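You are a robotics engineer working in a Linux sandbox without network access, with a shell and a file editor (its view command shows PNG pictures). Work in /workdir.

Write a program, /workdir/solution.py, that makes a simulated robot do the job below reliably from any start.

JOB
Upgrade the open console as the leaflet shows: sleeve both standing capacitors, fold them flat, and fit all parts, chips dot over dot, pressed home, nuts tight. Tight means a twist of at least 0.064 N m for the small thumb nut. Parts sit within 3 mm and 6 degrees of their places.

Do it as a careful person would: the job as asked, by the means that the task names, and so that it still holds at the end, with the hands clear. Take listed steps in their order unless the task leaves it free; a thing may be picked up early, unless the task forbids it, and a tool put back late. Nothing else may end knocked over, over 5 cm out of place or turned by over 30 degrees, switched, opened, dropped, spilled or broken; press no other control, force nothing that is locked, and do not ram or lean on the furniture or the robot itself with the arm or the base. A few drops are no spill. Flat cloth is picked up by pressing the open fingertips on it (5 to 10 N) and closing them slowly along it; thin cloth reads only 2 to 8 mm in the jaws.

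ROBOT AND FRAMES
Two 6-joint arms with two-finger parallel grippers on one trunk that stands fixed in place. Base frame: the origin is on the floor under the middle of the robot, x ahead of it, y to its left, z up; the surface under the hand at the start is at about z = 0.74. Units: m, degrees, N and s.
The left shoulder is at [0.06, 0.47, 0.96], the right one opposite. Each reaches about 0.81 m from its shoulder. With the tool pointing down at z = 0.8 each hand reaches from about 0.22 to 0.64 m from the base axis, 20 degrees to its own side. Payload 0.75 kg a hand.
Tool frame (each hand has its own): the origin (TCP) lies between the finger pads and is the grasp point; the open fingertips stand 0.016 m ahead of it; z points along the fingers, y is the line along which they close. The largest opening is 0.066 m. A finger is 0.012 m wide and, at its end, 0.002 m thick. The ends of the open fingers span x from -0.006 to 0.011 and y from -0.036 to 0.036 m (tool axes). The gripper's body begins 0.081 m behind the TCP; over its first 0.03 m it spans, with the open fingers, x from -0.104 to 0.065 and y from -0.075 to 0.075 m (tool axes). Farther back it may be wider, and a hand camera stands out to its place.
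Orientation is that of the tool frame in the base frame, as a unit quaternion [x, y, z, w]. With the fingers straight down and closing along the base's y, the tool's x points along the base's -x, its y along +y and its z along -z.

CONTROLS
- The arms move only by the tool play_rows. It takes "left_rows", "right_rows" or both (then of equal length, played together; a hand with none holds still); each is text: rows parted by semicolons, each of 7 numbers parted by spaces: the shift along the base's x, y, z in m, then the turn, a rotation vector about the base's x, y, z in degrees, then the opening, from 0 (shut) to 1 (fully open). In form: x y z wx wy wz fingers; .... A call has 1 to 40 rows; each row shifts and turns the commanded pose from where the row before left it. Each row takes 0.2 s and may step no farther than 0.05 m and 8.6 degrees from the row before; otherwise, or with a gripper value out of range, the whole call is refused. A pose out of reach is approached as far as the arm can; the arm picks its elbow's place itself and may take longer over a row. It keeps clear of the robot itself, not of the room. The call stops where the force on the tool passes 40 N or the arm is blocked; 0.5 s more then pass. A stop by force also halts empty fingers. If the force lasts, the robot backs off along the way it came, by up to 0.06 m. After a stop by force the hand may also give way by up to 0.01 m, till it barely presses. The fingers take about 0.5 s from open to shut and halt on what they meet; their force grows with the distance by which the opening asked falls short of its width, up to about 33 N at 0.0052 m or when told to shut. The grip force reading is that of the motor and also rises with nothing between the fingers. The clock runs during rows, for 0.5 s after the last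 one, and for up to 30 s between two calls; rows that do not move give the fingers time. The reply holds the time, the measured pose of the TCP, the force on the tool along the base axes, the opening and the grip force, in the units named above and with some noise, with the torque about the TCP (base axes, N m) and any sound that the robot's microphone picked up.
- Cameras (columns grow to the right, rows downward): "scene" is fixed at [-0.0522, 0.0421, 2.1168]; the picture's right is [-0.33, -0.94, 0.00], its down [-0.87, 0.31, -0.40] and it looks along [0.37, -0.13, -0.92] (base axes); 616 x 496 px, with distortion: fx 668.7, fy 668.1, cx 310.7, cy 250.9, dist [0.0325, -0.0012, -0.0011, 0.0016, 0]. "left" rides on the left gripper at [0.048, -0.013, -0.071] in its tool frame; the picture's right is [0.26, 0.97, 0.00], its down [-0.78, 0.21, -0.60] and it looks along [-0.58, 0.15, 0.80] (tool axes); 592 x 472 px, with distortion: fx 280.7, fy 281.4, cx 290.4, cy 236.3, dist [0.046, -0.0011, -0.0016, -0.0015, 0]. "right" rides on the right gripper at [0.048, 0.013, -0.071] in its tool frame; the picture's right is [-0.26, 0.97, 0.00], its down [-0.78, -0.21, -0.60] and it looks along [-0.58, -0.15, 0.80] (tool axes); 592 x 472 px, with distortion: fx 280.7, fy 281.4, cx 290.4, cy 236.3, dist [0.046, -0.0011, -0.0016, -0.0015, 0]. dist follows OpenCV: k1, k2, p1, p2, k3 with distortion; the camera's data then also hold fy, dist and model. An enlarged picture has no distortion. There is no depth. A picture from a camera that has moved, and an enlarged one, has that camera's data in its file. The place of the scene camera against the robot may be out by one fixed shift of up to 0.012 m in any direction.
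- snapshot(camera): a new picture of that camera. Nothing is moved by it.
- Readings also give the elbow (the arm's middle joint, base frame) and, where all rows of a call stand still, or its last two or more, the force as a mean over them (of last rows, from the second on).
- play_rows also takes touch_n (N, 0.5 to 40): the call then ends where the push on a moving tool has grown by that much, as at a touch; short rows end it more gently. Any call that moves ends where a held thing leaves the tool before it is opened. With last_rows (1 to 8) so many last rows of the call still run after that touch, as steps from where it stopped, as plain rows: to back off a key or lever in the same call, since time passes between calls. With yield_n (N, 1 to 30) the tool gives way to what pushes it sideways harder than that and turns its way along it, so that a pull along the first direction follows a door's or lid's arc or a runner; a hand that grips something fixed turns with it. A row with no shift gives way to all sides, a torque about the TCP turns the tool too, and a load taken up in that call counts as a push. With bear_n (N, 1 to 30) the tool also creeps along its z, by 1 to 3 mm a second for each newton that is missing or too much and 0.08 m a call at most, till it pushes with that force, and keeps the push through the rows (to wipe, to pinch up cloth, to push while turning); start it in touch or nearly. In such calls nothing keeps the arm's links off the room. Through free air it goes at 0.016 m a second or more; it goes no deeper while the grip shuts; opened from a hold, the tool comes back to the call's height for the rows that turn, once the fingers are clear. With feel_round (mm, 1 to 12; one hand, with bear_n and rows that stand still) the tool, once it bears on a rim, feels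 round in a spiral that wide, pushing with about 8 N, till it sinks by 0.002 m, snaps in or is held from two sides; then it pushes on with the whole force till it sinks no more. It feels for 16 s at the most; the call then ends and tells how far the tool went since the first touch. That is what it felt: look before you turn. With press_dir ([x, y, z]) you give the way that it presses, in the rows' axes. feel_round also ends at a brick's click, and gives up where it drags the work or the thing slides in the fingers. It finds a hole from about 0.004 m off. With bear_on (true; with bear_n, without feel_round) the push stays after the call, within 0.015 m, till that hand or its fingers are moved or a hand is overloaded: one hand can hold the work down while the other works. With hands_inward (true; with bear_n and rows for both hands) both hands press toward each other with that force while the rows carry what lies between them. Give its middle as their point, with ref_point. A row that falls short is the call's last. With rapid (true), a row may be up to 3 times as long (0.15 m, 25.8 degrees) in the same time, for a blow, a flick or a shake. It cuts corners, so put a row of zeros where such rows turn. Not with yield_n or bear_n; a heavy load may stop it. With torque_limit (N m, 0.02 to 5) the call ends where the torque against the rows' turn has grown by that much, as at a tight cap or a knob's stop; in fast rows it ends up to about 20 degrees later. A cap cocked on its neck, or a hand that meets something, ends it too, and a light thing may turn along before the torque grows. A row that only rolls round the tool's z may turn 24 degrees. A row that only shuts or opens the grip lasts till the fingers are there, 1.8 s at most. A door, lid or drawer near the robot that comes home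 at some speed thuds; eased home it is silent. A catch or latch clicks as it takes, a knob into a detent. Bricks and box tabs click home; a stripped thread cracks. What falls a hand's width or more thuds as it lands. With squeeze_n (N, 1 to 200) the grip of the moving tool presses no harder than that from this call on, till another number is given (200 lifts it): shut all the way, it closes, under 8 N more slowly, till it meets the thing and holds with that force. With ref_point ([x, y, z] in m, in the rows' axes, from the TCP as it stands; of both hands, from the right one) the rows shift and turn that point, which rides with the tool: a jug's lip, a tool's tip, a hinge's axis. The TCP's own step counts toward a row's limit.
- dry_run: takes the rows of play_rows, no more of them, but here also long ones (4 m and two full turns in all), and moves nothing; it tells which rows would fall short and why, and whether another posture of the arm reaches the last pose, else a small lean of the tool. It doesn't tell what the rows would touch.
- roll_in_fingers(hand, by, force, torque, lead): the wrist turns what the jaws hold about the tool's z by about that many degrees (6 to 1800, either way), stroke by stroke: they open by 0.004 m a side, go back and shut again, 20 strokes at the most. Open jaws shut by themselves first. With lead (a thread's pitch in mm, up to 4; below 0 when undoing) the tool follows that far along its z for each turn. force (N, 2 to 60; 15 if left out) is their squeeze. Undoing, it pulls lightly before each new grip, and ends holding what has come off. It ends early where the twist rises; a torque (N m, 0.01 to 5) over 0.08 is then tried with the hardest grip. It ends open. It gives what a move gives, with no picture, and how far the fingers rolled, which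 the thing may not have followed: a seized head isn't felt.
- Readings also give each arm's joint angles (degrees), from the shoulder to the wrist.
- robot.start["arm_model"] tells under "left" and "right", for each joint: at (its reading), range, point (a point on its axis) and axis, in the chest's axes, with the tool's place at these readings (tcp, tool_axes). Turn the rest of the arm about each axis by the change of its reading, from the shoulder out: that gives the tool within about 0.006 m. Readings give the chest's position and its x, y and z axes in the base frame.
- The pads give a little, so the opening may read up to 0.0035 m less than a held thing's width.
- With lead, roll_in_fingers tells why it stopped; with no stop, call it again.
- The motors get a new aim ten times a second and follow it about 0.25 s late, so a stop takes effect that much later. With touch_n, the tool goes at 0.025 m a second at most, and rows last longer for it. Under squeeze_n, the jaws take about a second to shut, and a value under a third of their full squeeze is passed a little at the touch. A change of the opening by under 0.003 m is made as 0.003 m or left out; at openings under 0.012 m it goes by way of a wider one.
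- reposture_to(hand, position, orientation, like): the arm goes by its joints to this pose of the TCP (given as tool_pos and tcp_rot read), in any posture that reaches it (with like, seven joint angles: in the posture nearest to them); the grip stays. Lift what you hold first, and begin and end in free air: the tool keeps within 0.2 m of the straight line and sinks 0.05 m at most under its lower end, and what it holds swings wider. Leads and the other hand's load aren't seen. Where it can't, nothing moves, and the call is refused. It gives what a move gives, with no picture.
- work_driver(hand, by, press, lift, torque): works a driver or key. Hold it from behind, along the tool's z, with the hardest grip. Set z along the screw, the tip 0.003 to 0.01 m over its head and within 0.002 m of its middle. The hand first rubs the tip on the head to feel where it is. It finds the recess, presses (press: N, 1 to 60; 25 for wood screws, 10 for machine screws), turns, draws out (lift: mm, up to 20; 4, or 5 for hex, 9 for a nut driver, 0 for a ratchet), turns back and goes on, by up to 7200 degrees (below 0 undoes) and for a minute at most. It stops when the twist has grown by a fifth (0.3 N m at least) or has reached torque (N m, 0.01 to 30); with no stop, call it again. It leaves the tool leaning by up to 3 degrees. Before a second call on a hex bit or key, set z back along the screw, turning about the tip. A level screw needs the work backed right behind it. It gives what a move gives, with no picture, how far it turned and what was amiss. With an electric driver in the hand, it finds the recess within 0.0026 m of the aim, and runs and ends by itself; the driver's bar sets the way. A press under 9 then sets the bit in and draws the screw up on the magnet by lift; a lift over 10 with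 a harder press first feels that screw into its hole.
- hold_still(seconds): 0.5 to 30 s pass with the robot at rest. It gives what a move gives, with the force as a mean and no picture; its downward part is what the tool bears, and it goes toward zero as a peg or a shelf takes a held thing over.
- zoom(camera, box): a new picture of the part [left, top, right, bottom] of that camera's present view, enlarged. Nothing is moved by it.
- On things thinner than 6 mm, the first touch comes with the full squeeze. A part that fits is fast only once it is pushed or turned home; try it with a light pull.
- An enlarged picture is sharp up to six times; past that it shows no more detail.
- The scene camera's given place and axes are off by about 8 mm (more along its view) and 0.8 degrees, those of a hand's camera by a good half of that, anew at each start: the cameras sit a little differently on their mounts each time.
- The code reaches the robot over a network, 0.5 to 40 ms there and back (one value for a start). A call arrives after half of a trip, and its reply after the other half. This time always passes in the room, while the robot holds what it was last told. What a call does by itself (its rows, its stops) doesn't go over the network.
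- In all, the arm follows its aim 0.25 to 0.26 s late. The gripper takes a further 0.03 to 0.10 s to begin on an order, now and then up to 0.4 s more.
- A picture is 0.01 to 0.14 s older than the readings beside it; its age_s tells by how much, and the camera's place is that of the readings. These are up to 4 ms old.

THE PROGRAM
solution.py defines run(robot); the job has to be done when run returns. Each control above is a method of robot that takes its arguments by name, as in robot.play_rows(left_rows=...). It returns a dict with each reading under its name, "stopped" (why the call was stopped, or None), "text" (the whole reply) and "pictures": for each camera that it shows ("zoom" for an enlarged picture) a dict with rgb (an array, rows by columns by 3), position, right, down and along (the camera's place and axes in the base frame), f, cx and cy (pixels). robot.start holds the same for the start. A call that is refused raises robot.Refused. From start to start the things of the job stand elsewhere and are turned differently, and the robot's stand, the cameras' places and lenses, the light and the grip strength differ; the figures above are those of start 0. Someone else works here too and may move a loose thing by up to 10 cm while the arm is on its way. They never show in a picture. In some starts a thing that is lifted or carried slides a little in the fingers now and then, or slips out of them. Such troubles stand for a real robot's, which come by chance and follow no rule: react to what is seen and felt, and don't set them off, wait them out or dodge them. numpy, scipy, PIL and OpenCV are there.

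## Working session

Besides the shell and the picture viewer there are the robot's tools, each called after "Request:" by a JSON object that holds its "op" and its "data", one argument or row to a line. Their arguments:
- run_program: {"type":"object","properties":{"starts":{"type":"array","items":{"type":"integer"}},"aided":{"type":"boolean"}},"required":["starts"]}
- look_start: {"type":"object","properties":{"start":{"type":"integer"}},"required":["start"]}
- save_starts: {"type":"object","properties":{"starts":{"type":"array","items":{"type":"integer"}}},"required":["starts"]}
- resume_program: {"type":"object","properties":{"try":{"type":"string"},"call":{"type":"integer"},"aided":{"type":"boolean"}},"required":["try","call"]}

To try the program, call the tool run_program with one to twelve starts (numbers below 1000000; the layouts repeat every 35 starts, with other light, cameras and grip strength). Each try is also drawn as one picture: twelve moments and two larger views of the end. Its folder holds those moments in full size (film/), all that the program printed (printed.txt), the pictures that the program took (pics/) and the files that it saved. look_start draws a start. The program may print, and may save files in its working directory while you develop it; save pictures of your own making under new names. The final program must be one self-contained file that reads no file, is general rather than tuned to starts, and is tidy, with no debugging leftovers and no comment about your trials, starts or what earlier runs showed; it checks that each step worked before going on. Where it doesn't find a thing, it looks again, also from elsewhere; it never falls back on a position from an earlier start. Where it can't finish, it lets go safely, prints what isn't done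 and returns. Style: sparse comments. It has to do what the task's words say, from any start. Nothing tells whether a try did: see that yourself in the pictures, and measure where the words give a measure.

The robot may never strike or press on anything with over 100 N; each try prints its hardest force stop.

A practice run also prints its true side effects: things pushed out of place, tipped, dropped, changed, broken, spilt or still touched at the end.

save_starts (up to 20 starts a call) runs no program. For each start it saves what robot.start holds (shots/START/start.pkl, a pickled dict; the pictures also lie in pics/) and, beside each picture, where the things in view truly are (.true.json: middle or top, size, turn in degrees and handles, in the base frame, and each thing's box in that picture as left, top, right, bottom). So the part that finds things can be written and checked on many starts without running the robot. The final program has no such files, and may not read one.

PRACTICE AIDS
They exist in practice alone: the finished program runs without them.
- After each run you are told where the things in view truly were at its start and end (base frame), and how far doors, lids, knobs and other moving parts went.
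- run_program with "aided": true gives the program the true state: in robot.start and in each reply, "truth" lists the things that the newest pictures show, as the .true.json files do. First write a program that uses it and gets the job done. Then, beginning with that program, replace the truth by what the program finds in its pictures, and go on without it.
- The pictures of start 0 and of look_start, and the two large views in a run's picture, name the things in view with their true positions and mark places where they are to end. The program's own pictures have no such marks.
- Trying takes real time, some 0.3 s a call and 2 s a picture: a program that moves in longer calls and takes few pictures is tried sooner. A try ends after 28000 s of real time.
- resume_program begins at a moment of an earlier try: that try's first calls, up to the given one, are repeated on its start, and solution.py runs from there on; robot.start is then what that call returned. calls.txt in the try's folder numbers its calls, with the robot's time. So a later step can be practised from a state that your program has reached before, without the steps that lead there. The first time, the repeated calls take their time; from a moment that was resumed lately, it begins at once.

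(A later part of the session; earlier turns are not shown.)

```bash
cd /workdir; cat src/e_room.py src/f_bench.py
```

```text
from d_arm import *


# ---------------------------------------------------------------- room for the hand

def lattice(lo, hi, step):
    """Points on the faces of a box."""
    axes = [np.linspace(a, b, int(np.ceil((b - a) / step)) + 1) for a, b in zip(lo, hi)]
    P = np.stack(np.meshgrid(*axes), -1).reshape(-1, 3)
    return P[np.any((P <= np.array(lo) + 1e-6) | (P >= np.array(hi) - 1e-6), 1)]


def finger_points(levels, step):
    rings = []
    for z in levels:
        d = TIP - z
        lo, hi = (-2 - 0.364 * d, 0.09 * d, z), (8.8 + 0.2 * d + 0.5 * max(d - 50, 0), min(2 + 0.44 * d, 32), z)
        P = lattice(lo, hi, step)
        rings.append(P[np.any((P <= lo)[:, :2] | (P >= hi)[:, :2], 1)])
    return np.concatenate(rings)


FINGER_END = finger_points((16, 13, 9, 5, 0, -5, -10, -16), 3.2)
FINGER_ROOT = finger_points((-24, -34, -44, -56, -70), 11)
HAND_BODY = np.concatenate([lattice((-38, -75, -111), (38, 75, -79), 16), lattice((-106, -24, -140), (-45, 24, -93), 16),
                            lattice((38, -28, -95), (62, 28, -66), 16), lattice((-42, -42, -240), (42, 42, -130), 45)])


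class Terrain:
    """Heights over the table, on a grid of one millimetre."""

    ORIGIN, SIZE = np.array([100, -760]), (850, 1460)

    def __init__(self, level):
        self.fine = np.full(self.SIZE, level, np.float32) if np.isscalar(level) else level.copy()
        self._wide = None

    def raise_to(self, points, height):
        hull = cv2.convexHull(np.round((points[:, :2] - self.ORIGIN)[:, ::-1]).astype(np.int32))
        (x0, y0), (x1, y1) = np.maximum(hull.min((0, 1)), 0), np.maximum(hull.max((0, 1)) + 1, 0)
        patch = self.fine[y0:y1, x0:x1]
        if patch.size:
            np.maximum(patch, cv2.fillConvexPoly(np.zeros_like(patch), hull - [x0, y0], float(height)), out=patch)
        self._wide = None

    def add(self, pieces, M):
        for p in pieces:
            if not p.flat:
                P = apply(M, hull_points(p))
                self.raise_to(P, P[:, 2].max())

    def height(self, P, wide=False):
        if wide and self._wide is None:
            self._wide = cv2.dilate(self.fine, np.ones((17, 17), np.uint8))
        i = np.clip((P[..., 0] - self.ORIGIN[0] + 0.5).astype(int), 0, self.SIZE[0] - 1)
        j = np.clip((P[..., 1] - self.ORIGIN[1] + 0.5).astype(int), 0, self.SIZE[1] - 1)
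        return (self._wide if wide else self.fine)[i, j]

    def over(self, tools, points, wide):
        """How high above the terrain the lowest of the points stands, for each tool pose."""
        lowest, points = np.zeros(len(tools)), np.c_[points, np.ones(len(points))].astype(np.float32)
        for k in range(0, len(tools), 200):
            P = points @ np.swapaxes(tools[k:k + 200, :3], 1, 2).astype(np.float32)
            lowest[k:k + 200] = np.min(P[..., 2] - self.height(P, wide), 1)
        return lowest

    def body_room(self, tools, gap):
        return self.over(tools, np.concatenate([HAND_BODY] + both_fingers(FINGER_ROOT, gap)), True)

    def tip_room(self, tools, gap, wide=False):
        return self.over(tools, np.concatenate(both_fingers(FINGER_END[::3 if wide else 1], gap)), wide)

    def room(self, tools, gap, load=None):
        room = np.minimum(self.body_room(tools, gap), self.tip_room(tools, gap, True))
        return room if load is None else np.minimum(room, self.over(tools, load, True))


def poses(R, p):
    M = np.zeros((len(R), 4, 4))
    M[:, :3, :3], M[:, :3, 3], M[:, 3, 3] = R, p, 1
    return M


def hand_turns(leans, headings=12, rolls=18):
    """Orientations of a hand that points down, or leans by one of the given angles."""
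    out = [rot([np.cos(a), np.sin(a), 0], lean * DEG) @ spin(2, np.arange(rolls) * 2 * np.pi / rolls) @ rot(EY, np.pi)
           for lean in leans for a in np.arange(headings if lean else 1) * 2 * np.pi / headings]
    return np.concatenate(out)


def effort(q, since):
    return np.max(np.abs(q - since) * [1.5, 1.5, 1, 1, 1, 1], -1)


def travel(arm, q, terrain, load=None):
    """Moves by the joints to q, over everything in between."""
    up, home = np.array([0, -1, 0, 0, 1, 0]), np.array([0, -8, 100, 0, 85, 0]) * DEG

    def leg(a, b, step):
        return np.linspace(a, b, int(np.max(np.abs(b - a)) / (step * DEG)) + 2)[1:]

    def room(qs):
        return terrain.room(np.array([arm.tool_at(x) for x in qs]), max(arm.gap, arm.opening), load)

    def rows(a, b):
        tools = [arm.chain.tool(x) for x in [a, *leg(a, b, 3)]]
        steps = np.array([apart(A, B) for A, B in zip(tools, tools[1:])]) / [46, 8 * DEG]
        return np.linspace(a, b, int(steps.max() * len(steps)) + 2)[1:]

    if arm.adrift and room([arm.q])[0] > 60:
        arm.repose(arm.q)
    ends = room([arm.goal, q])
    short = effort(q, arm.goal) < 12 * DEG
    needs = min(ends[0] - 2, 10), min(ends.min() - 2, 12) if short else 24, min(ends[1] - 2, 10)
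    for draw_in in (0, 0.3, 0.7):
        for lift in np.array([0, 2.5, 5, 8, 12, 17, 24]) * DEG:
            a, b = (np.clip(x + lift * up, np.minimum(LOWEST, x), np.maximum(HIGHEST, x)) for x in (arm.goal, q))
            c, d = (x + draw_in * (home - x) * [0, 1, 1, 0, 1, 0] for x in (a, b))
            stops = arm.goal, a, c, d, b, q
            legs = [(x, y, needs[k]) for x, y, k in zip(stops, stops[1:], (0, 1, 1, 1, 2)) if k == 1 or lift]
            if all(room(leg(x, y, 2)).min() >= need for x, y, need in legs):
                ways = [rows(x, y) for x, y, _ in legs if np.any(x != y)]
                arm.through([x for way in ways for x in (*way, way[-1])])
                return
    raise Trouble('no free way for the arm')


def viewpoints(arm, point, distance, terrain, load=None, pixel=(0.0, -0.42)):
    """Joint poses that show the point clear of the fingers, and how far from straight down each looks."""
    R = hand_turns((0, 10, 20, 30, 42))
    ray = arm.mount[:3, :3] @ unit(np.r_[pixel, 1])
    tools = poses(R, point - R @ (arm.mount[:3, 3] + distance * ray))
    q = arm.solve(tools)
    good = np.flatnonzero(arm.reaches(q, 2 * DEG) & (np.abs(q[:, 3]) < 70 * DEG))
    good = good[terrain.room(tools[good], JAWS, load) > 14] if len(good) else good
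    return q[good], R[good] @ ray
from e_room import *


# ---------------------------------------------------------------- the bench

CONSOLE, TRAY = Shape(console_pieces(), 2.0), Shape(tray_pieces(), 4.0)
PARKED = {'left': (270, 375, 1010), 'right': (280, -450, 1010)}


def level(M, z):
    """The same place and heading, level and at the given height."""
    return pose(rot(EZ, np.arctan2(M[1, 0], M[0, 0])), (M[0, 3], M[1, 3], z))


def green_outline(view):
    """The middle and heading of the largest green patch, and whether it has the board's size."""
    rgb = view.soft(1.5)
    green = (rgb[..., 1] > 1.12 * rgb[..., 0] + 6) & (rgb[..., 1] > 1.08 * rgb[..., 2] + 3) & (view.blocked == 0)
    green = cv2.morphologyEx(green.astype(np.uint8), cv2.MORPH_CLOSE, np.ones((7, 7), np.uint8))
    patches = cv2.findContours(cv2.morphologyEx(green, cv2.MORPH_OPEN, np.ones((5, 5), np.uint8)),
                               cv2.RETR_EXTERNAL, cv2.CHAIN_APPROX_NONE)[0]
    grounds = [view.on_level(c[:, 0], FLOOR + PCB)[:, :2].astype(np.float32) for c in patches]
    grounds = [g for g in grounds if norm(g.mean(0) - [470, -50]) < 300]
    if not grounds:
        return None
    middle, size, heading = cv2.minAreaRect(max(grounds, key=cv2.contourArea))
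    return pose(rot(EZ, (heading + 90 * (size[0] < size[1])) * DEG), (*middle, FLOOR))


def placed(piece, M):
    """A copy of the piece, moved by a pose that keeps its sides about parallel to the axes."""
    R, moved = np.round(M[:3, :3]), copy.copy(piece)
    middle, half = apply(M, (piece.lo + piece.hi) / 2), np.abs(R) @ (piece.hi - piece.lo) / 2
    moved.lo, moved.hi = middle - half, middle + half
    moved.axis = int(np.argmax(np.abs(R[:, piece.axis])))
    moved.facing = piece.facing * int(R[moved.axis, piece.axis])
    return moved


class Part:
    """A part and where it lies; once it is fitted, seat is its pose on the console."""

    def __init__(self, kind, M):
        self.kind, self.pose, self.seat = kind, M, None

    @property
    def middle(self):
        return apply(self.pose, self.kind.middle)


class Bench:
    """What is known of the bench, and how the arms are measured against it."""

    def __init__(self, robot):
        self.robot = robot
        self.arms = [Arm(robot, side) for side in ('right', 'left')]
        self.console = self.tray = None
        self.parts, self.folded, self.clutter, self.surveyed = [], [False, False], [], False
        self.random = np.random.default_rng(0)
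        self._board = None, None

    def fitted(self):
        return [p for p in self.parts if p.seat is not None]

    def set_console(self, M):
        self.console = level(M, FLOOR)
        for part in self.fitted():
            part.pose = self.console @ part.seat

    def capacitor(self, k):
        """The pose on the console of a capacitor's pivot, with z along the capacitor."""
        return pose(rot(EX, np.pi / 2 * self.folded[k]), (*CAPACITORS[k], CAP_PIVOT))

    def board(self):
        """The console with all that is fitted, as one shape."""
        state = [p.seat.tobytes() for p in self.fitted()] + self.folded
        if state != self._board[0]:
            pieces = CONSOLE.pieces + [placed(CAPACITOR, self.capacitor(k)) for k in (0, 1)]
            for part in self.fitted():
                pieces += [placed(p, part.seat) for p in part.kind.shape.pieces if p.weight >= 0.5]
            for p in pieces[len(CONSOLE.pieces):]:
                p.weight *= 0.3
            self._board = state, Shape(pieces, 2.0)
        return self._board[1]

    def terrain(self, without=()):
        land = Terrain(TABLE)
        x, y = (455, -50) if self.tray is None else self.tray[:2, 3]
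        unsure = 50 * (self.tray is None)
        for lo, hi in (((0, -190), (175, 190)), ((0, -800), (950, y - 535)), ((x - 75 - unsure, y + 555 - unsure), (950, 800))):
            land.raise_to(corners((*lo, 0), (*hi, 0)), 2000)
        for rise in range(0, 330, 10):
            land.raise_to(corners((x + 162 - unsure + 0.25 * rise, y - 350, 0), (950, y + 240, 0)), TABLE + rise + 10)
        land.raise_to(corners((x + 175, y + 370, 0), (950, 800, 0)), TABLE + 50)
        if not self.surveyed:
            land.raise_to(corners((190, -800, 0), (950, 800, 0)), FLOOR + 35)
            land.raise_to(corners((x - 150, y - 210, 0), (950, y + 190, 0)), FLOOR + 62)
            return land
        land.add([box(300, 720, (-5, 0))] + TRAY.pieces, self.tray)
        land.add([box(262, 172, (0, PCB + 2.6))] + CONSOLE.pieces, self.console)
        for k in (0, 1):
            land.add([CAPACITOR, LEAD], self.console @ self.capacitor(k))
        for part in self.parts:
            if part not in without:
                land.add(part.kind.hull, part.pose)
        for points in self.clutter:
            land.raise_to(points, points[:, 2].max())
        return land

    def parking(self, arm):
        return arm.solve(pose(rot(EY, np.pi), PARKED[arm.side]))

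    def park(self, arm):
        travel(arm, self.parking(arm), self.terrain())

    def find_console(self, arm):
        """Finds the console with no knowledge of where it stands."""
        aim = np.array([470, -50, FLOOR + PCB])
        for attempt in range(6):
            q, rays = viewpoints(arm, aim, 380, self.terrain())
            cost = angle(rays, -EZ) + 0.3 * np.abs(q[:, 5] - q[:, 0]) + self.random.uniform(0, 0.2 * attempt, len(q))
            travel(arm, q[np.argmin(cost)], self.terrain())
            view = arm.look()
            M = green_outline(view)
            if M is not None:
                fits = [fit_edges(CONSOLE, view, M @ pose(rot(EZ, turn)), reach, stiffness(30, 8))
                        for turn in (0, np.pi) for reach in (12, 24)]
                fit = max(fits, key=lambda f: f.score)
                spy.log('find', [f.score for f in fits], fit.seen); spy.show(view, 'find', (CONSOLE, fit.pose))  #dev
                if fit.score > 0.55:
                    return view, fit
                aim = apply(M, [0, 0, PCB])
        raise Trouble('the console was not found')

    def take_sighting(self, arm, view, fit):
        tool = inv(fit.pose) @ view.camera @ inv(arm.mount)
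        doubt = 0.3 * np.linalg.inv(carried(fit.info, tool)) + np.linalg.inv(stiffness(0.35, 0.12))
        arm.learn(self.console @ tool, np.linalg.inv(doubt))

    def calibrate(self, arm):
        """Learns the arm's errors from pictures of the console, taken in unlike postures."""
        view, fit = self.find_console(arm)
        first = self.console is None
        if first:
            self.console = level(fit.pose, FLOOR)
        self.take_sighting(arm, view, fit)
        for attempt in range(14):
            misses = attempt + 1 - len(arm.sightings)
            point = self.console[:3, 3] + [-20, 50 if arm.side == 'left' else -50, PCB]
            q, rays = viewpoints(arm, point, (230, 190, 160)[min(attempt, 2)], self.terrain())
            seen = np.array([s[0] for s in arm.sightings])
            novelty = np.min(norm((q[:, None] - seen) * [3, 1.5, 1, 1, 2, 0.5]), 1)
            cost = 0.25 * effort(q, arm.goal) - novelty + 3 * np.maximum(angle(rays, -EZ) - 40 * DEG, 0)
            travel(arm, q[np.argmin(cost + self.random.uniform(0, 0.2 + 0.3 * misses, len(q)))], self.terrain())
            view = arm.look((60, 0, 532, 376))
            wide = len(arm.sightings) < 4
            fit = track(CONSOLE, view, self.console, 45 if wide else 15, stiffness(20, 6), (-4, 0, 4) if wide else (0,))
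            fit = fit_edges(CONSOLE, view, fit.pose, 8, stiffness(20, 6))
            spy.log('cal', fit.score, fit.seen, untwist(inv(self.console) @ fit.pose) / [1, 1, 1, DEG, DEG, DEG])  #dev
            if fit.score > 0.6 and fit.seen > 300:
                self.take_sighting(arm, view, fit)
            if len(arm.sightings) >= 7:
                break
        if len(arm.sightings) < 4:
            raise Trouble('the console could not be measured')
        spy.log('calibrated', arm.side, arm.offsets / DEG, untwist(arm.base), untwist(self.console))  #dev

    def square_up(self):
        """Shifts and turns all that is known so that the measured shoulders lie where the robot has them."""
        true = np.array([arm.chain.shoulder for arm in self.arms])
        seen = np.array([apply(arm.base, arm.chain.shoulder) for arm in self.arms])
        back = shift(true.mean(0) * [1, 1, 0]) @ pose(swing((seen[1] - seen[0]) * [1, 1, 0], true[1] - true[0]))
        back = back @ shift(-seen.mean(0) * [1, 1, 0])
        self.console = back @ self.console
        for arm in self.arms:
            arm.base, arm.sightings = back @ arm.base, [(q, back @ tool, info) for q, tool, info in arm.sightings]
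        spy.log('square', norm(seen[1] - seen[0]), untwist(self.console))  #dev

    def prepare(self):
        for arm in self.arms:
            arm.repose(self.parking(arm))
        for arm in self.arms:
            for turn in (0, 25, -25, 50):
                if turn:
                    travel(arm, self.parking(arm) + [0, 0, 0, 0, 0, turn * DEG], self.terrain())
                if arm.find_mount():
                    break
        for arm in self.arms:
            self.calibrate(arm)
            self.park(arm)
        self.square_up()
```

```bash
cd /workdir; cat src/h_hands.py dev/exp2.py dev/spy.py dev/aid.py
```

```text
from g_plan import *


# ---------------------------------------------------------------- handling

def about_middle(kind, M, mm, degrees):
    """A prior on a part's pose from doubts along the world's axes, about its middle."""
    return carried(stiffness(mm, degrees), inv(shift(apply(M, kind.middle))) @ M)


def load_points(kind, held):
    return apply(held, lattice(kind.outer.min(0), kind.outer.max(0), 12))


class Hands(Bench):
    def refit(self, arm, part, radius, prior):
        kind = part.kind
        view = arm.look_at(part.middle, 2 * kind.radius + 2 * radius + 4)
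        fit = track(kind.shape, view, part.pose, radius, prior, grain=0.4)
        spy.log('refit', kind.name, fit.score, fit.seen, untwist(inv(part.pose) @ fit.pose) / [1, 1, 1, DEG, DEG, DEG]); spy.show(view, 'refit', (kind.shape, fit.pose))  #dev
        return fit

    def clear_for(self, arm):
        for other in self.arms:
            if other is not arm and effort(other.q, self.parking(other)) > 12 * DEG:
                self.park(other)

    def descend(self, arm, M, rises, tolerance=0.7):
        """Comes down to M by way of the given heights, trimming the aim at each."""
        for rise in rises:
            for again in range(3):
                goal = shift(0, 0, rise - 0.2 * again) @ M
                arm.line(goal, learn=float(rise > 2))
                miss = apply(arm.tool, TIP_MIDDLE) - apply(goal, TIP_MIDDLE)
                spy.log('descend', rise, miss)  #dev
                if norm(miss[:2]) < tolerance + 0.12 * max(rise, 0) or rise < 2:
                    break
        return miss

    def pick(self, part, move):
        arm, kind = move.arm, part.kind
        self.clear_for(arm)
        part.pose = part.pose @ move.like
        arm.opening = min(move.width + 24, JAWS)
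        travel(arm, arm.solve(shift(0, 0, 28) @ part.pose @ move.hold), self.terrain())
        fit = self.refit(arm, part, 12, about_middle(kind, part.pose, (6, 6, 1.2), (1, 1, 3)))
        if fit.score < 0.3:
            raise Trouble(f'the {kind.name} is not where it was')
        part.pose = fit.pose
        tips = apply(part.pose @ move.hold, TIP_MIDDLE)[2]
        rise = np.clip(apply(part.pose, kind.outer)[:, 2].max() + 7 - tips, 9, 22)
        arm.line(shift(0, 0, rise) @ part.pose @ move.hold)
        part.pose = self.refit(arm, part, 3, about_middle(kind, part.pose, (2, 2, 0.8), (0.7, 0.7, 2))).pose
        arm.opening = move.openings[0]
        grasp = part.pose @ move.hold
        room = self.terrain([part]).tip_room(grasp[None], arm.opening)[0]
        depth = -max(room, 0) - 1.5 if room < 1.3 else 0
        miss = self.descend(arm, grasp, (rise - 3, 3, depth), 0.25 * (arm.opening - move.width))
        if miss[2] > 1.2 - depth:
            arm.line(shift(0, 0, depth - min(miss[2], 3)) @ grasp, learn=None)
        spy.log('at grasp', room, apply(arm.tool, TIP_MIDDLE) - apply(grasp, TIP_MIDDLE))  #dev
        held = inv(arm.tool) @ part.pose
        arm.grip(0, kind.squeeze)
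        arm.send([], rest=3)
        spy.log('gripped', arm.gap, move.width, arm.reply[arm.side + '_gripper_force'])  #dev
        middle = apply(held, kind.middle)
        across = held[:3, move.axis] * np.sign(held[1, move.axis])
        arm.held = arm.taken = shift(middle * [1, 0, 1]) @ pose(swing(across, EY)) @ shift(-middle) @ held
        arm.line(shift(0, 0, 28) @ arm.tool, learn=None)
        spy.log('lifted', arm.gap)  #dev
        if abs(arm.gap - move.width) > 3:
            raise Trouble(f'the {kind.name} was not caught')

    def hover(self, arm, part, M):
        """Carries the part to a pose in the air and sees how it sits in the fingers."""
        kind = part.kind
        travel(arm, arm.solve(M @ inv(arm.held)), self.terrain([part]), load_points(kind, arm.held))
        view = arm.look_at(apply(arm.tool @ arm.held, kind.middle), 2 * kind.radius + 10)
        fit = self.see_held(arm, part, view, 3)
        spy.show(view, 'held', (kind.shape, fit.pose))  #dev

    def let_go(self, arm, part, move):
        arm.relax()
        part.pose = arm.tool @ arm.held
        arm.grip(move.openings[1])
        arm.send([], rest=2)
        tips = apply(arm.tool, TIP_MIDDLE)[2]
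        arm.line(shift(0, 0, np.clip(apply(part.pose, part.kind.outer)[:, 2].max() + 12 - tips, 16, 28)) @ arm.tool, learn=None)
        arm.grip(move.width + 24)

    def set_down(self, part, move):
        arm, kind = move.arm, part.kind
        self.hover(arm, part, shift(0, 0, 24) @ move.target)
        self.descend(arm, move.target @ inv(arm.held), (10, 3, -1.5), 2)
        self.let_go(arm, part, move)
        part.pose = shift(0, 0, apply(move.target, kind.middle)[2] - part.middle[2]) @ part.pose
        fit = self.refit(arm, part, 8, about_middle(kind, part.pose, (4, 4, 1), (4, 4, 6)))
        part.pose = fit.pose

    def feel_in(self, arm, tool_at, entry):
        """Lowers what is held into its seat, tool_at(height) giving the tool's pose; returns the height left."""
        def height():
            return (apply(arm.tool, TIP_MIDDLE) - apply(tool_at(0), TIP_MIDDLE))[2]

        self.descend(arm, tool_at(entry), (2.5,), 0.2)
        aim, tries = entry + 2.5, 0
        while aim > -4:
            lag = height() - aim
            if lag > 4 + 2 * tries and height() > 2:
                if tries == 3:
                    break
                tries += 1
                turns = np.linspace(0, 4 * np.pi, 17)[1:]
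                offsets = np.c_[np.cos(turns), np.sin(turns), 0 * turns] * (np.sin(turns / 4) * (1.5 + tries))[:, None]
                arm.through(arm.solve(np.array([shift(d) @ tool_at(aim) for d in offsets])), learn=None)
                spy.log('wiggle', tries, aim, height())  #dev
                continue
            aim -= 2 if aim > entry - 4 or lag > 2.5 else 4
            arm.line(tool_at(aim), learn=0.0 if lag < 2 else None)
            spy.log('feel', aim, apply(arm.tool, TIP_MIDDLE) - apply(tool_at(0), TIP_MIDDLE), arm.force[2])  #dev
        return height()

    def offer(self, part, move, entry):
        """Lines the held part up over its seat and lowers it in."""
        arm, kind = move.arm, part.kind
        seat = inv(self.console) @ move.target

        def tool_at(height):
            return self.console @ shift(0, 0, height) @ seat @ inv(arm.held)

        self.hover(arm, part, self.console @ shift(0, 0, entry + 16) @ seat)
        for height in (entry + 9, entry + 5):
            view = arm.look_at(apply(self.console @ seat, kind.middle), 130)
            fit = self.see_held(arm, part, view)
            board = self.see_console(arm, view, [(kind.shape, fit.pose)])
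            spy.show(view, 'both', (self.board(), board.pose), (kind.shape, fit.pose))  #dev
            if board.score > 0.5:
                at = apply(board.pose @ seat, kind.middle)
                self.set_console(board.pose)
                self.console = shift(at - apply(self.console @ seat, kind.middle)) @ self.console
            arm.line(tool_at(height))
        return self.feel_in(arm, tool_at, entry), seat

    def upright_at(self, point, across=None, leans=(0, 8, 16, 24, 32, 40), gap=0.0, without=()):
        """The arm and the pose that best bring the fingertips to a point, closing along a given line if there is one."""
        R = hand_turns(leans, rolls=24)
        tools, land, best = poses(R, point - R @ TIP_MIDDLE), self.terrain(without), (np.inf, None, None)
        for arm in self.arms:
            cost = hand_cost(arm, tools, land, gap, lean_cost=1.5) + 0.1 * effort(np.nan_to_num(arm.solve(tools)), arm.goal)
            if across is not None:
                cost += 4 * (1 - np.abs(R[:, :, 1] @ across))
            if cost.min() < best[0]:
                best = cost.min(), arm, tools[np.argmin(cost)]
        if best[1] is None:
            raise Trouble('out of reach')
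        return best[1:]

    def fold(self, k):
        """Pushes a capacitor over along its arc with the shut fingers."""
        def tip(a, clear):
            return apply(self.console @ pose(rot(EX, a * DEG), (*CAPACITORS[k], CAP_PIVOT)), [0, 4.3 + clear, 18])

        arm, M = self.upright_at(tip(45, 1), self.console[:3, 1])
        self.clear_for(arm)

        def tool_at(point):
            return pose(M[:3, :3], point - M[:3, :3] @ TIP_MIDDLE)

        arm.opening = 30
        travel(arm, arm.solve(tool_at(tip(0, 13) + 30 * EZ)), self.terrain())
        view = arm.look_at(tip(45, 0), 130)
        board = self.see_console(arm, view)
        spy.show(view, 'fold', (self.board(), board.pose))  #dev
        if board.score > 0.5:
            self.set_console(board.pose)
        arm.opening = 0
        self.descend(arm, tool_at(tip(0, 13)), (14, 0), 1.5)
        arm.through(arm.solve(np.array([tool_at(tip(a, 2 - a / 45)) for a in range(0, 91, 6)])), learn=None)
        spy.log('folded', apply(arm.tool, TIP_MIDDLE) - tip(90, 0), arm.force)  #dev
        arm.line(tool_at(tip(90, -5)), learn=None)
        spy.log('folded', apply(arm.tool, TIP_MIDDLE) - tip(90, 0), arm.force)  #dev
        arm.line(tool_at(tip(90, 30)), learn=None)
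        self.folded[k] = True
        return arm

    def see_held(self, arm, part, view, radius=1.5):
        kind, anchor = part.kind, arm.tool @ arm.taken
        prior = carried(stiffness((1, 0.3, 0.8), (1, 4, 1.5)), shift(-TIP_MIDDLE) @ arm.taken)
        M = arm.tool @ arm.held
        M = Matcher(view, 0.35 * view.f / 90).match(kind.shape, M, radius, False)[1]
        fit = fit_edges(kind.shape, view, M, 0.8 * view.f / 90, prior, anchor)
        spy.log('held', fit.score, fit.seen, untwist(inv(shift(TIP_MIDDLE)) @ inv(arm.tool) @ fit.pose @ inv(arm.taken) @ shift(TIP_MIDDLE)) / [1, 1, 1, DEG, DEG, DEG])  #dev
        if fit.score > 0.4:
            arm.held = inv(arm.tool) @ fit.pose
        return fit

    def see_console(self, arm, view, screens=(), radius=5):
        fit = track(self.board(), view, self.console, radius, stiffness(4, 1), screens=screens, grain=0.5)
        spy.log('console', fit.score, fit.seen, untwist(inv(self.console) @ fit.pose) / [1, 1, 1, DEG, DEG, DEG])  #dev
        return fit
from aid import *
from h_hands import *
import os,traceback
np.set_printoptions(precision=2,suppress=True,linewidth=200)
ENTRY={SLEEVE:32,BOOT:5,MEMORY:5,GRAPHICS:5,SPACER:19,CARD:9,NUT:6,LID:10,SINK:17,JACK:6,GUIDE:15}
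def setup(robot):
    n=int(os.getcwd().split('start')[-1]);o=offline(n%35)
    b=Hands(robot);b.prepare();spy.log('true console',o.console[:3,3])
    b.parts,b.tray,b.surveyed=o.parts,o.tray,True
    return b,n//35
def text(r): return [l for l in r['text'].split('\n') if not l.startswith(('left','right','chest','t:'))]
def orient(b,p):
    best=None
    for arm in b.arms:
        q,rays=viewpoints(arm,p.middle,170,b.terrain())
        if len(q):
            c=angle(rays,-EZ)+.1*effort(q,arm.goal)
            if best is None or c.min()<best[0]: best=c.min(),arm,q[np.argmin(c)]
    arm=best[1];b.clear_for(arm);arm.opening=JAWS;travel(arm,best[2],b.terrain());v=arm.look_at(p.middle,90)
    fs=[track(p.kind.shape,v,shift(p.middle)@pose(rot(EZ,t*DEG))@shift(-p.middle)@p.pose,14,about_middle(p.kind,p.pose,(6,6,1),(2,2,8)),grain=.5) for t in range(0,180,10)]
    f=max(fs,key=lambda f:f.score);p.pose=f.pose;spy.log('orient',f.score,p.middle);spy.show(v,'orient',(p.kind.shape,f.pose))
def result(b,arm,part,seat):
    kind=part.kind;part.seat=seat;v=arm.look_at(apply(b.console@seat,kind.middle),100);part.seat=None
    g=b.see_console(arm,v,[(kind.shape,b.console@seat)])
    f=track(kind.shape,v,g.pose@seat,4,stiffness(3,3),grain=.4);spy.show(v,'left',(b.board(),g.pose),(kind.shape,f.pose))
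    E=inv(g.pose)@f.pose;spy.log('RESULT',kind.name,f.score,E[:3,3]-seat[:3,3],rotvec(E[:3,:3]@seat[:3,:3].T)/DEG)
    part.seat=seat;part.pose=b.console@seat
def fit_part(b,part,at,e):
    kind=part.kind
    if kind is SLEEVE: orient(b,part)
    for n in range(5):
        m=plan(b,part,b.console@shift(at),lean_cost=2 if kind is NUT else .7)
        b.pick(part,m)
        if m.final: break
        b.set_down(part,m)
    arm=m.arm
    left,seat=b.offer(part,m,ENTRY[kind]);spy.log('left',kind.name,left)
    z0=lambda: apply(inv(b.console)@arm.tool@arm.held,kind.middle)-apply(seat,kind.middle)
    if kind is NUT:
        def pull():
            T=arm.tool;arm.line(shift(0,0,4)@T,learn=None);spy.log('pull',z0(),arm.force[2]);arm.line(shift(0,0,-2)@T,learn=None)
        def snap(tag): spy.show(arm.look_at(apply(b.console@seat,kind.middle),60),tag)
        T=arm.tool;arm.relax();arm.line(shift(0,0,-2.5)@T,learn=None);spy.log('bear',z0(),arm.q/DEG);snap('nut0')
        if e==3:
            for k in range(4):
                r=b.robot.roll_in_fingers(hand=arm.side,by=1800,force=15,torque=0.09,lead=0.7);arm.note(r);arm.lose_aim();arm.opening=arm.gap
                spy.log('roll',z0(),r['stopped'],text(r));snap('roll')
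                if r['stopped']: break
        else:
            q=arm.solve(T)
            for k in range(11):
                arm.opening=0
                try:
                    for a in (np.linspace(q[5],150*DEG,3)[1:] if k==0 else np.array([-140,0,150])*DEG):
                        top=q.copy();top[5]=a;top=arm.solve(shift(0,0,-1.5)@arm.tool_at(top));arm.through(np.linspace(arm.goal,top,2),rest=3,learn=None,pace=2.5)
                        spy.log('turn',k,a/DEG,z0(),'tz',arm.reply[arm.side+'_ft_torque'][2],'e5',(arm.goal-arm.q)[5]/DEG,arm.gap,text(arm.reply))
                except Trouble as t: spy.log('stop',t);break
                if k==0: pull()
                q=arm.q.copy();arm.relax();arm.grip(21);q[5]=-150*DEG;arm.through([q],learn=None,pace=2.5);spy.log('back',z0(),'tz',arm.reply[arm.side+'_ft_torque'][2])
                if k%3==0: snap('open')
                arm.grip(0,15);arm.send([],rest=2)
                if arm.gap<8: break
    elif kind is not SLEEVE:
        arm.grip(0,200)
        for F in (6,12,19,26,31):
            try:
                arm.relax();T=arm.tool;arm.push([[0,0,-F/2],[0,0,-F]],rest=3);spy.log('press',F,z0(),arm.force,text(arm.reply))
                T=arm.tool;arm.relax();o=[]
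                for u in (2.5,5):
                    arm.line(shift(0,0,u)@T,learn=None,rest=3);o.append((z0()[2],arm.force[2]))
                spy.log('pull',np.array(o).ravel())
                arm.line(shift(0,0,-2)@T,learn=None)
            except Trouble as t: spy.log('stop',t,z0());break
    b.let_go(arm,part,m)
    if kind is SLEEVE: arm.line(shift(0,0,8)@arm.tool)
    result(b,arm,part,seat)
def run(robot):
    robot=spy.start(robot)
    try:
        b,e=setup(robot)
        for i in {2:(2,3,10),3:(5,6,7,8,9),6:(5,7,8),4:(0,1),5:(11,12,14,13)}[e]:
            k,at=STEPS[i]
            if i==10: at=(25,-4,19.8)
            P=sorted([p for p in b.parts if p.kind is k and p.seat is None and (p.t['tilt'] in(0,180) or k is SLEEVE)],key=lambda p:-p.t['tilt'])
            try:
                if P: fit_part(b,P[0],at,e)
            except Trouble as t:
                spy.log('TROUBLE',t)
                for a in b.arms: a.grip(min(a.gap+10,66))
        if e==4:
            for k in(0,1):
                arm=b.fold(k);arm.grip(50);spy.show(arm.look_at(apply(b.console,[*CAPACITORS[k],30]),110),'folded')
        for a in b.arms: b.park(a)
    except Exception: spy.log(traceback.format_exc())
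import pickle,time,os,numpy as np,cv2
class Spy:
    """counts calls, gathers truth, logs replies"""
    def __init__(s,robot):
        s._r=robot;s.start=robot.start;s.Refused=robot.Refused;s.n=0;s.truth=[];s.t=0
        s.f=open('replies.pkl','wb');s._keep('start',{},robot.start)
    def _keep(s,name,kw,r):
        for t in r.get('truth') or []:
            s.truth=[o for o in s.truth if o['name']!=t['name'] or (np.linalg.norm(np.subtract(o['centre'],t['centre']))>0.008 and any(k in t['name'] for k in('sleeve','spacer','nut','static','capac')))]+[t]
        s.t=r.get('t',s.t)
        d={k:v for k,v in r.items() if k!='pictures'};d['pictures']={c:{k:v for k,v in p.items() if k!='rgb'} for c,p in (r.get('pictures') or {}).items()}
        pickle.dump((s.n,name,kw,d),s.f);s.f.flush()
    def __getattr__(s,name):
        def call(**kw):
            s.n+=1
            r=getattr(s._r,name)(**kw);s._keep(name,kw,r);return r
        return call
S=None
def start(robot):
    global S,F,V
    S=Spy(robot);F=open('log.txt','w');V=open('views.pkl','wb');np.set_printoptions(precision=2,suppress=True,linewidth=200);return S
def log(*a):
    if S is None: print(*a);return
    print(f'[{S.n} {S.t:.0f}s]',*[round(float(x),2) if isinstance(x,(float,np.floating)) else x for x in a],file=F,flush=True)
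def keep(view,arm,**kw):
    if S is None: return
    view.n=S.n
    pickle.dump(dict(n=S.n,side=arm.side,cam=view.camera,mount=arm.mount,gap=arm.gap,f=view.f,cx=view.middle[0],cy=view.middle[1],**kw),V);V.flush()
def state(tag,**kw):
    if S is not None: pickle.dump(dict(n=S.n,tag=tag,**kw),V);V.flush()
def show(view,tag,*items):
    if S is None: return
    from a_base import inv,apply
    im=np.ascontiguousarray((255*(view.rgb[...,::-1]/255.)**.75).astype(np.uint8))
    for (shape,M),col in zip(items,[(0,255,255),(255,0,255),(0,0,255)]+[(255,255,0)]*50):
        L=inv(view.camera)@M
        for u in view.pixel(apply(L,shape.edges(inv(L)[:3,3])[0])):
            if np.abs(u).max()<3000: cv2.circle(im,tuple((u*16).astype(int)),14,col,-1,cv2.LINE_AA,4)
    cv2.putText(im,f'{getattr(view,"n",S.n)} {tag}',(4,16),0,0.55,(0,255,255),2)
    os.makedirs('dbg',exist_ok=True);cv2.imwrite(f'dbg/{getattr(view,"n",S.n):04d}_{tag.split()[0]}.jpg',im,[1,85])
import sys; sys.path[:0]=['/workdir/dev','/workdir/src']
from g_plan import *
import json,pickle
NAMES={'shrink sleeve':SLEEVE,'boot chip':BOOT,'static memory chip':MEMORY,'nylon spacer':SPACER,'upgrade card':CARD,'small thumb nut':NUT,'graphics chip':GRAPHICS,'modulator lid':LID,'heat sink':SINK,'jack block':JACK,'cartridge guide':GUIDE}
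def guesses(t):
    k=NAMES[t['name']];c=np.array(t['centre'])*1000;tl=t['tilt']*DEG
    Rs=[rot(EZ,t['yaw']*DEG)] if tl==0 else [rot(EZ,(t['yaw']+d)*DEG)@rot(ax,s*tl) for d in(0,90,180,270) for ax in(EX,EY) for s in(-1,1)]
    return [pose(R,c-R@k.middle) for R in Rs]
def offline(s,drag=(0,0)):
    class R: start=pickle.load(open(f'/workdir/shots/{s}/start.pkl','rb'))
    b=Bench(R);T={}
    for c in('scene','left','right'):
        for t in json.load(open(f'/workdir/shots/{s}/pics/000_{c}.true.json'))['things']: T[t['name'],tuple(t['centre'])]=t
    for t in T.values():
        if t['name'] in NAMES:
            k=NAMES[t['name']];G=guesses(t)
            if k is JACK and t['tilt']: G=[M for M in G if (M[2,0]>.9 if t['tilt']==90 else M[2,0]<-.3)] or G
            elif t['tilt']==90 and k is not SLEEVE: G=[M for M in G if abs(M[2,1])>.9]
            b.parts.append(Part(k,G[0]));b.parts[-1].t=t
            if k is LID: b.tray=shift(*(np.array(t['centre'][:2])*1000-[65,295]),FLOOR)
        elif 'console' in t['name']: b.console=pose(rot(EZ,t['yaw']*DEG),np.r_[np.array(t['centre'][:2])*1000+drag,FLOOR])
    b.surveyed=True
    return b
```

```bash
cd /workdir; for s in 107 216 146 142; do echo "== $s"; grep -v '^ ' runs/009_start$s/log.txt | cut -c1-150 | head -24; done
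```

```text
== 107
[6 6s] mount 1.9 [ 44.57  10.52 -69.91]
[10 9s] mount 1.84 [ 50.55 -15.9  -73.09]
[13 15s] find [np.float64(0.30803467925409367), np.float64(0.2761111824891133), np.float64(0.6147118404292163), np.float64(0.615620452699353)] 1677.19
[16 21s] cal 0.74 1374.92 [-9.96 -2.13  0.14 -2.19  0.95  1.51]
[20 32s] cal 0.69 1501.27 [ 0.41 -0.03 -0.17 -0.01 -0.06  0.11]
[23 39s] cal 0.67 1502.62 [-0.73  0.46  0.01 -0.02  0.06 -0.03]
[26 44s] cal 0.75 945.67 [ 0.33  0.11 -0.05 -0.1  -0.07  0.04]
[29 49s] cal 0.74 1057.43 [ 0.2   0.   -0.21 -0.03 -0.03 -0.  ]
[32 54s] cal 0.66 1403.73 [-0.5   0.44  0.2  -0.09  0.06 -0.07]
[32 54s] calibrated right [ 0.01  0.36 -0.48 -2.06 -1.66 -4.86] [-22.62  32.27   0.91  -0.     0.    -0.07] [510.88 -61.22 745.    -0.    -0.    -1.65
[36 64s] find [np.float64(0.3237760904475265), np.float64(0.2833627716613393), np.float64(0.5857715071803883), np.float64(0.5850461971047383)] 1650.24
[39 71s] cal 0.64 1732.84 [-2.53  5.04 -0.03  0.22  0.2   0.73]
[42 77s] cal 0.53 1567.68 [-0.03  1.23  0.45  0.02 -0.19  0.18]
[45 82s] cal 0.55 1595.43 [ 0.24  1.53  0.11  0.04 -0.08  0.08]
[48 86s] cal 0.53 1561.43 [0.05 1.3  0.05 0.06 0.04 0.09]
[48 86s] Traceback (most recent call last):
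IndexError: list index out of range

== 216
[6 6s] mount 1.75 [ 47.14   9.77 -70.8 ]
[10 10s] mount 1.8 [ 49.81 -12.54 -76.93]
[13 15s] find [np.float64(0.33887403757747925), np.float64(0.29625594734202676), np.float64(0.7706654077272286), np.float64(0.7709408000209925)] 1678.
[16 21s] cal 0.79 1728.68 [ 2.07 -1.08 -2.13 -0.09 -0.88 -0.29]
[19 26s] cal 0.85 1179.81 [ 0.46  0.99  0.67  0.28 -0.06 -0.04]
[22 32s] cal 0.82 1237.96 [ 0.66  0.   -0.4  -0.26 -0.13  0.02]
[25 37s] cal 0.86 1264.51 [ 0.08 -0.14  0.12 -0.25  0.01  0.05]
[28 46s] cal 0.88 826.02 [ 0.23  0.68  0.27  0.31  0.4  -0.06]
[31 51s] cal 0.85 1005.04 [-0.59  0.14  0.59  0.18  0.32  0.21]
[31 51s] calibrated right [ 0.13  0.24 -0.38 -2.81 -0.46  0.48] [-22.24   4.69  -0.37   0.     0.     0.02] [462.62 -92.99 745.     0.     0.    -1.56
[35 60s] find [np.float64(0.2708914340446061), np.float64(0.2561199268494656), np.float64(0.5818535645304195), np.float64(0.5826004236651473)] 1710.18
[38 70s] cal 0.74 1051.51 [ 6.29  2.43  6.08  0.16 -0.99 -0.11]
[38 70s] Traceback (most recent call last):
d_arm.Trouble: no free way for the arm

== 146
[6 6s] mount 1.82 [ 53.06  13.25 -76.49]
[10 10s] mount 1.93 [ 45.91  -7.93 -71.05]
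[13 15s] find [np.float64(0.31281574803757434), np.float64(0.2789359061546824), np.float64(0.7344767745551988), np.float64(0.7350665957850451)] 1690.3
[16 21s] cal 0.86 1079.82 [ 1.82  1.09 -1.25  0.22 -0.47 -0.45]
[19 26s] cal 0.84 1095.38 [-1.06 -0.58  0.63 -0.42  0.03  0.07]
[23 38s] cal 0.82 1015.33 [ 0.35  0.05  0.03 -0.09 -0.18  0.  ]
[26 42s] cal 0.81 1160.52 [ 0.19  0.25 -0.03 -0.09 -0.11  0.03]
[29 47s] cal 0.78 1528.57 [-0.07 -0.28  0.09 -0.13 -0.02  0.05]
[32 52s] cal 0.81 1512.38 [ 0.24 -0.28  0.16  0.02 -0.04  0.06]
[32 52s] calibrated right [ 0.12  0.21 -0.3  -2.85 -0.49  0.24] [-22.32   7.02   0.39   0.     0.     0.02] [462.71 -93.66 745.     0.     0.    -1.57
[36 61s] find [np.float64(0.3167770320415743), np.float64(0.286597449887687), np.float64(0.6594919963881289), np.float64(0.6585224471043343)] 1712.04
[39 70s] cal 0.74 1728.87 [ 7.13  2.9   6.57  0.3  -1.31 -0.07]
[39 70s] Traceback (most recent call last):
d_arm.Trouble: no free way for the arm

== 142
[6 6s] mount 1.85 [ 50.53  11.82 -74.65]
[10 10s] mount 1.89 [ 46.58 -11.48 -75.51]
[13 15s] find [np.float64(0.286475049030811), np.float64(0.28482946674340637), np.float64(0.6684911357569202), np.float64(0.6692472505966179)] 1674.19
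[16 20s] cal 0.76 1175.27 [-8.28 -1.94 -0.08 -2.11  0.9   1.59]
[19 31s] cal 0.77 1412.24 [ 0.6   0.83  0.01  0.03 -0.08  0.05]
[22 36s] cal 0.8 956.17 [-0.56  0.58  0.15 -0.15  0.12 -0.04]
[25 44s] cal 0.77 1527.07 [ 0.53  0.36 -0.07 -0.02 -0.24 -0.02]
[28 48s] cal 0.74 1613.13 [-0.17  0.67 -0.08  0.15 -0.08 -0.07]
[31 57s] cal 0.8 899.97 [-0.35 -0.21  0.   -0.11  0.16  0.04]
[31 57s] calibrated right [ 0.01  0.37 -0.43 -1.98 -1.68 -5.  ] [-21.74  34.74   1.06  -0.     0.    -0.07] [510.51 -61.44 745.    -0.    -0.    -1.65
[35 67s] find [np.float64(0.3266991317710127), np.float64(0.2923319208572885), np.float64(0.6628571433616958), np.float64(0.6620195639730643)] 1665.14
[38 75s] cal 0.63 1697.25 [-2.76  5.83  0.06  0.07  0.37  0.93]
[41 80s] cal 0.57 1615.45 [ 0.49 -0.28  0.24 -0.32 -0.04 -0.03]
[44 86s] cal 0.62 1569.34 [ 0.26  0.07  0.49 -0.32  0.04  0.05]
[47 92s] cal 0.77 1304.28 [-0.09 -0.06  0.04 -0.1  -0.04 -0.03]
[50 97s] cal 0.57 1527.77 [ 0.13  0.07 -0.06 -0.17 -0.03 -0.08]
[50 97s] Traceback (most recent call last):
IndexError: list index out of range
```

```bash
cd /workdir; grep -E 'plan|left|press|pull|RESULT|TROUBLE|stop|gripped|wiggle' runs/009_start75/log.txt | cut -c1-170
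```

```text
[53 92s] calibrated left [-0.01  0.21 -0.11  1.3   1.47  0.68] [-13.58   6.94  -0.38   0.    -0.     0.01] [459.86 -35.79 745.     0.     0.    -1.56]
[54 97s] plan memory chip left stage 8.93 0.19 0.14 0.18 tip [0.  0.  5.7] z [0. 0. 1.] y [-0. -1. -0.]
[65 112s] gripped 15.4 15.6 14.3
[79 127s] plan memory chip left stage 7.98 1.36 0.97 1.55 tip [ 0.   -1.79  3.97] z [0.   0.61 0.79] y [-1. -0. -0.]
[90 143s] gripped 31.6 32.08 15.2
[104 160s] plan memory chip left final 3.01 1.06 0.81 1.14 tip [ 0.   -2.27  8.57] z [ 0.    0.71 -0.71] y [1. 0. 0.]
[116 180s] gripped 31.6 32.08 13.5
[135 205s] wiggle 1 -2.5 1.87
[136 206s] left memory chip 1.76
[139 210s] press 6 [0.66 0.43 1.78] [-4.8  5.4 11.7] []
[142 213s] pull [ 2.1  -5.    2.57 -7.5 ]
[145 217s] press 12 [0.47 0.45 1.3 ] [-0.9  2.1 16.6] []
[148 220s] pull [ 2.19 -5.2   3.8  -6.3 ]
[151 224s] press 19 [0.66 0.69 1.38] [ 0.   0.5 21.3] []
[154 228s] pull [ 2.24 -5.3   2.41 -6.8 ]
[157 232s] press 26 [ 1.35  0.86 -0.1 ] [-0.8  2.4 26.9] []
[160 236s] pull [ 0.51 -5.5   0.99 -7.1 ]
[163 240s] press 31 [ 1.36  0.9  -0.37] [  2.8 -12.3  34.2] []
[166 244s] pull [ 0.64 -6.4   0.73 -6.4 ]
[174 251s] RESULT memory chip 0.69 [-0.37  0.47  2.57] [2.66 0.45 0.63]
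[174 251s] plan graphics chip right final 0.6 0.13 0.2 0.27 tip [0.  0.  5.6] z [ 0.  0. -1.] y [0. 1. 0.]
[186 272s] gripped 15.1 15.6 14.7
[204 293s] left graphics chip -0.03
[207 297s] press 6 [-0.15  0.44 -0.13] [ 6.2  5.3 12.6] []
[210 300s] pull [ 0.76 -5.6   3.28 -5.5 ]
[213 304s] press 12 [ 0.15  0.22 -0.28] [10.2  8.7 17.3] []
[216 307s] pull [ 1.43 -5.6   3.95 -6.5 ]
[219 311s] press 19 [-0.1   0.49 -0.72] [-1.5 -0.3 20.1] []
[222 315s] pull [ 0.04 -4.8   2.73 -5.6 ]
[225 319s] press 26 [-0.01  0.37 -0.79] [12.6 12.4 29.9] []
[228 322s] pull [ 0.05 -5.2   2.22 -5.2 ]
[231 326s] press 31 [-0.23  0.39 -0.98] [ 9.3  9.  31.2] []
[234 330s] pull [ 1.41 -5.1   3.75 -4.7 ]
[242 337s] RESULT graphics chip 0.83 [0.27 0.04 0.46] [-0.16  0.21  0.36]
```

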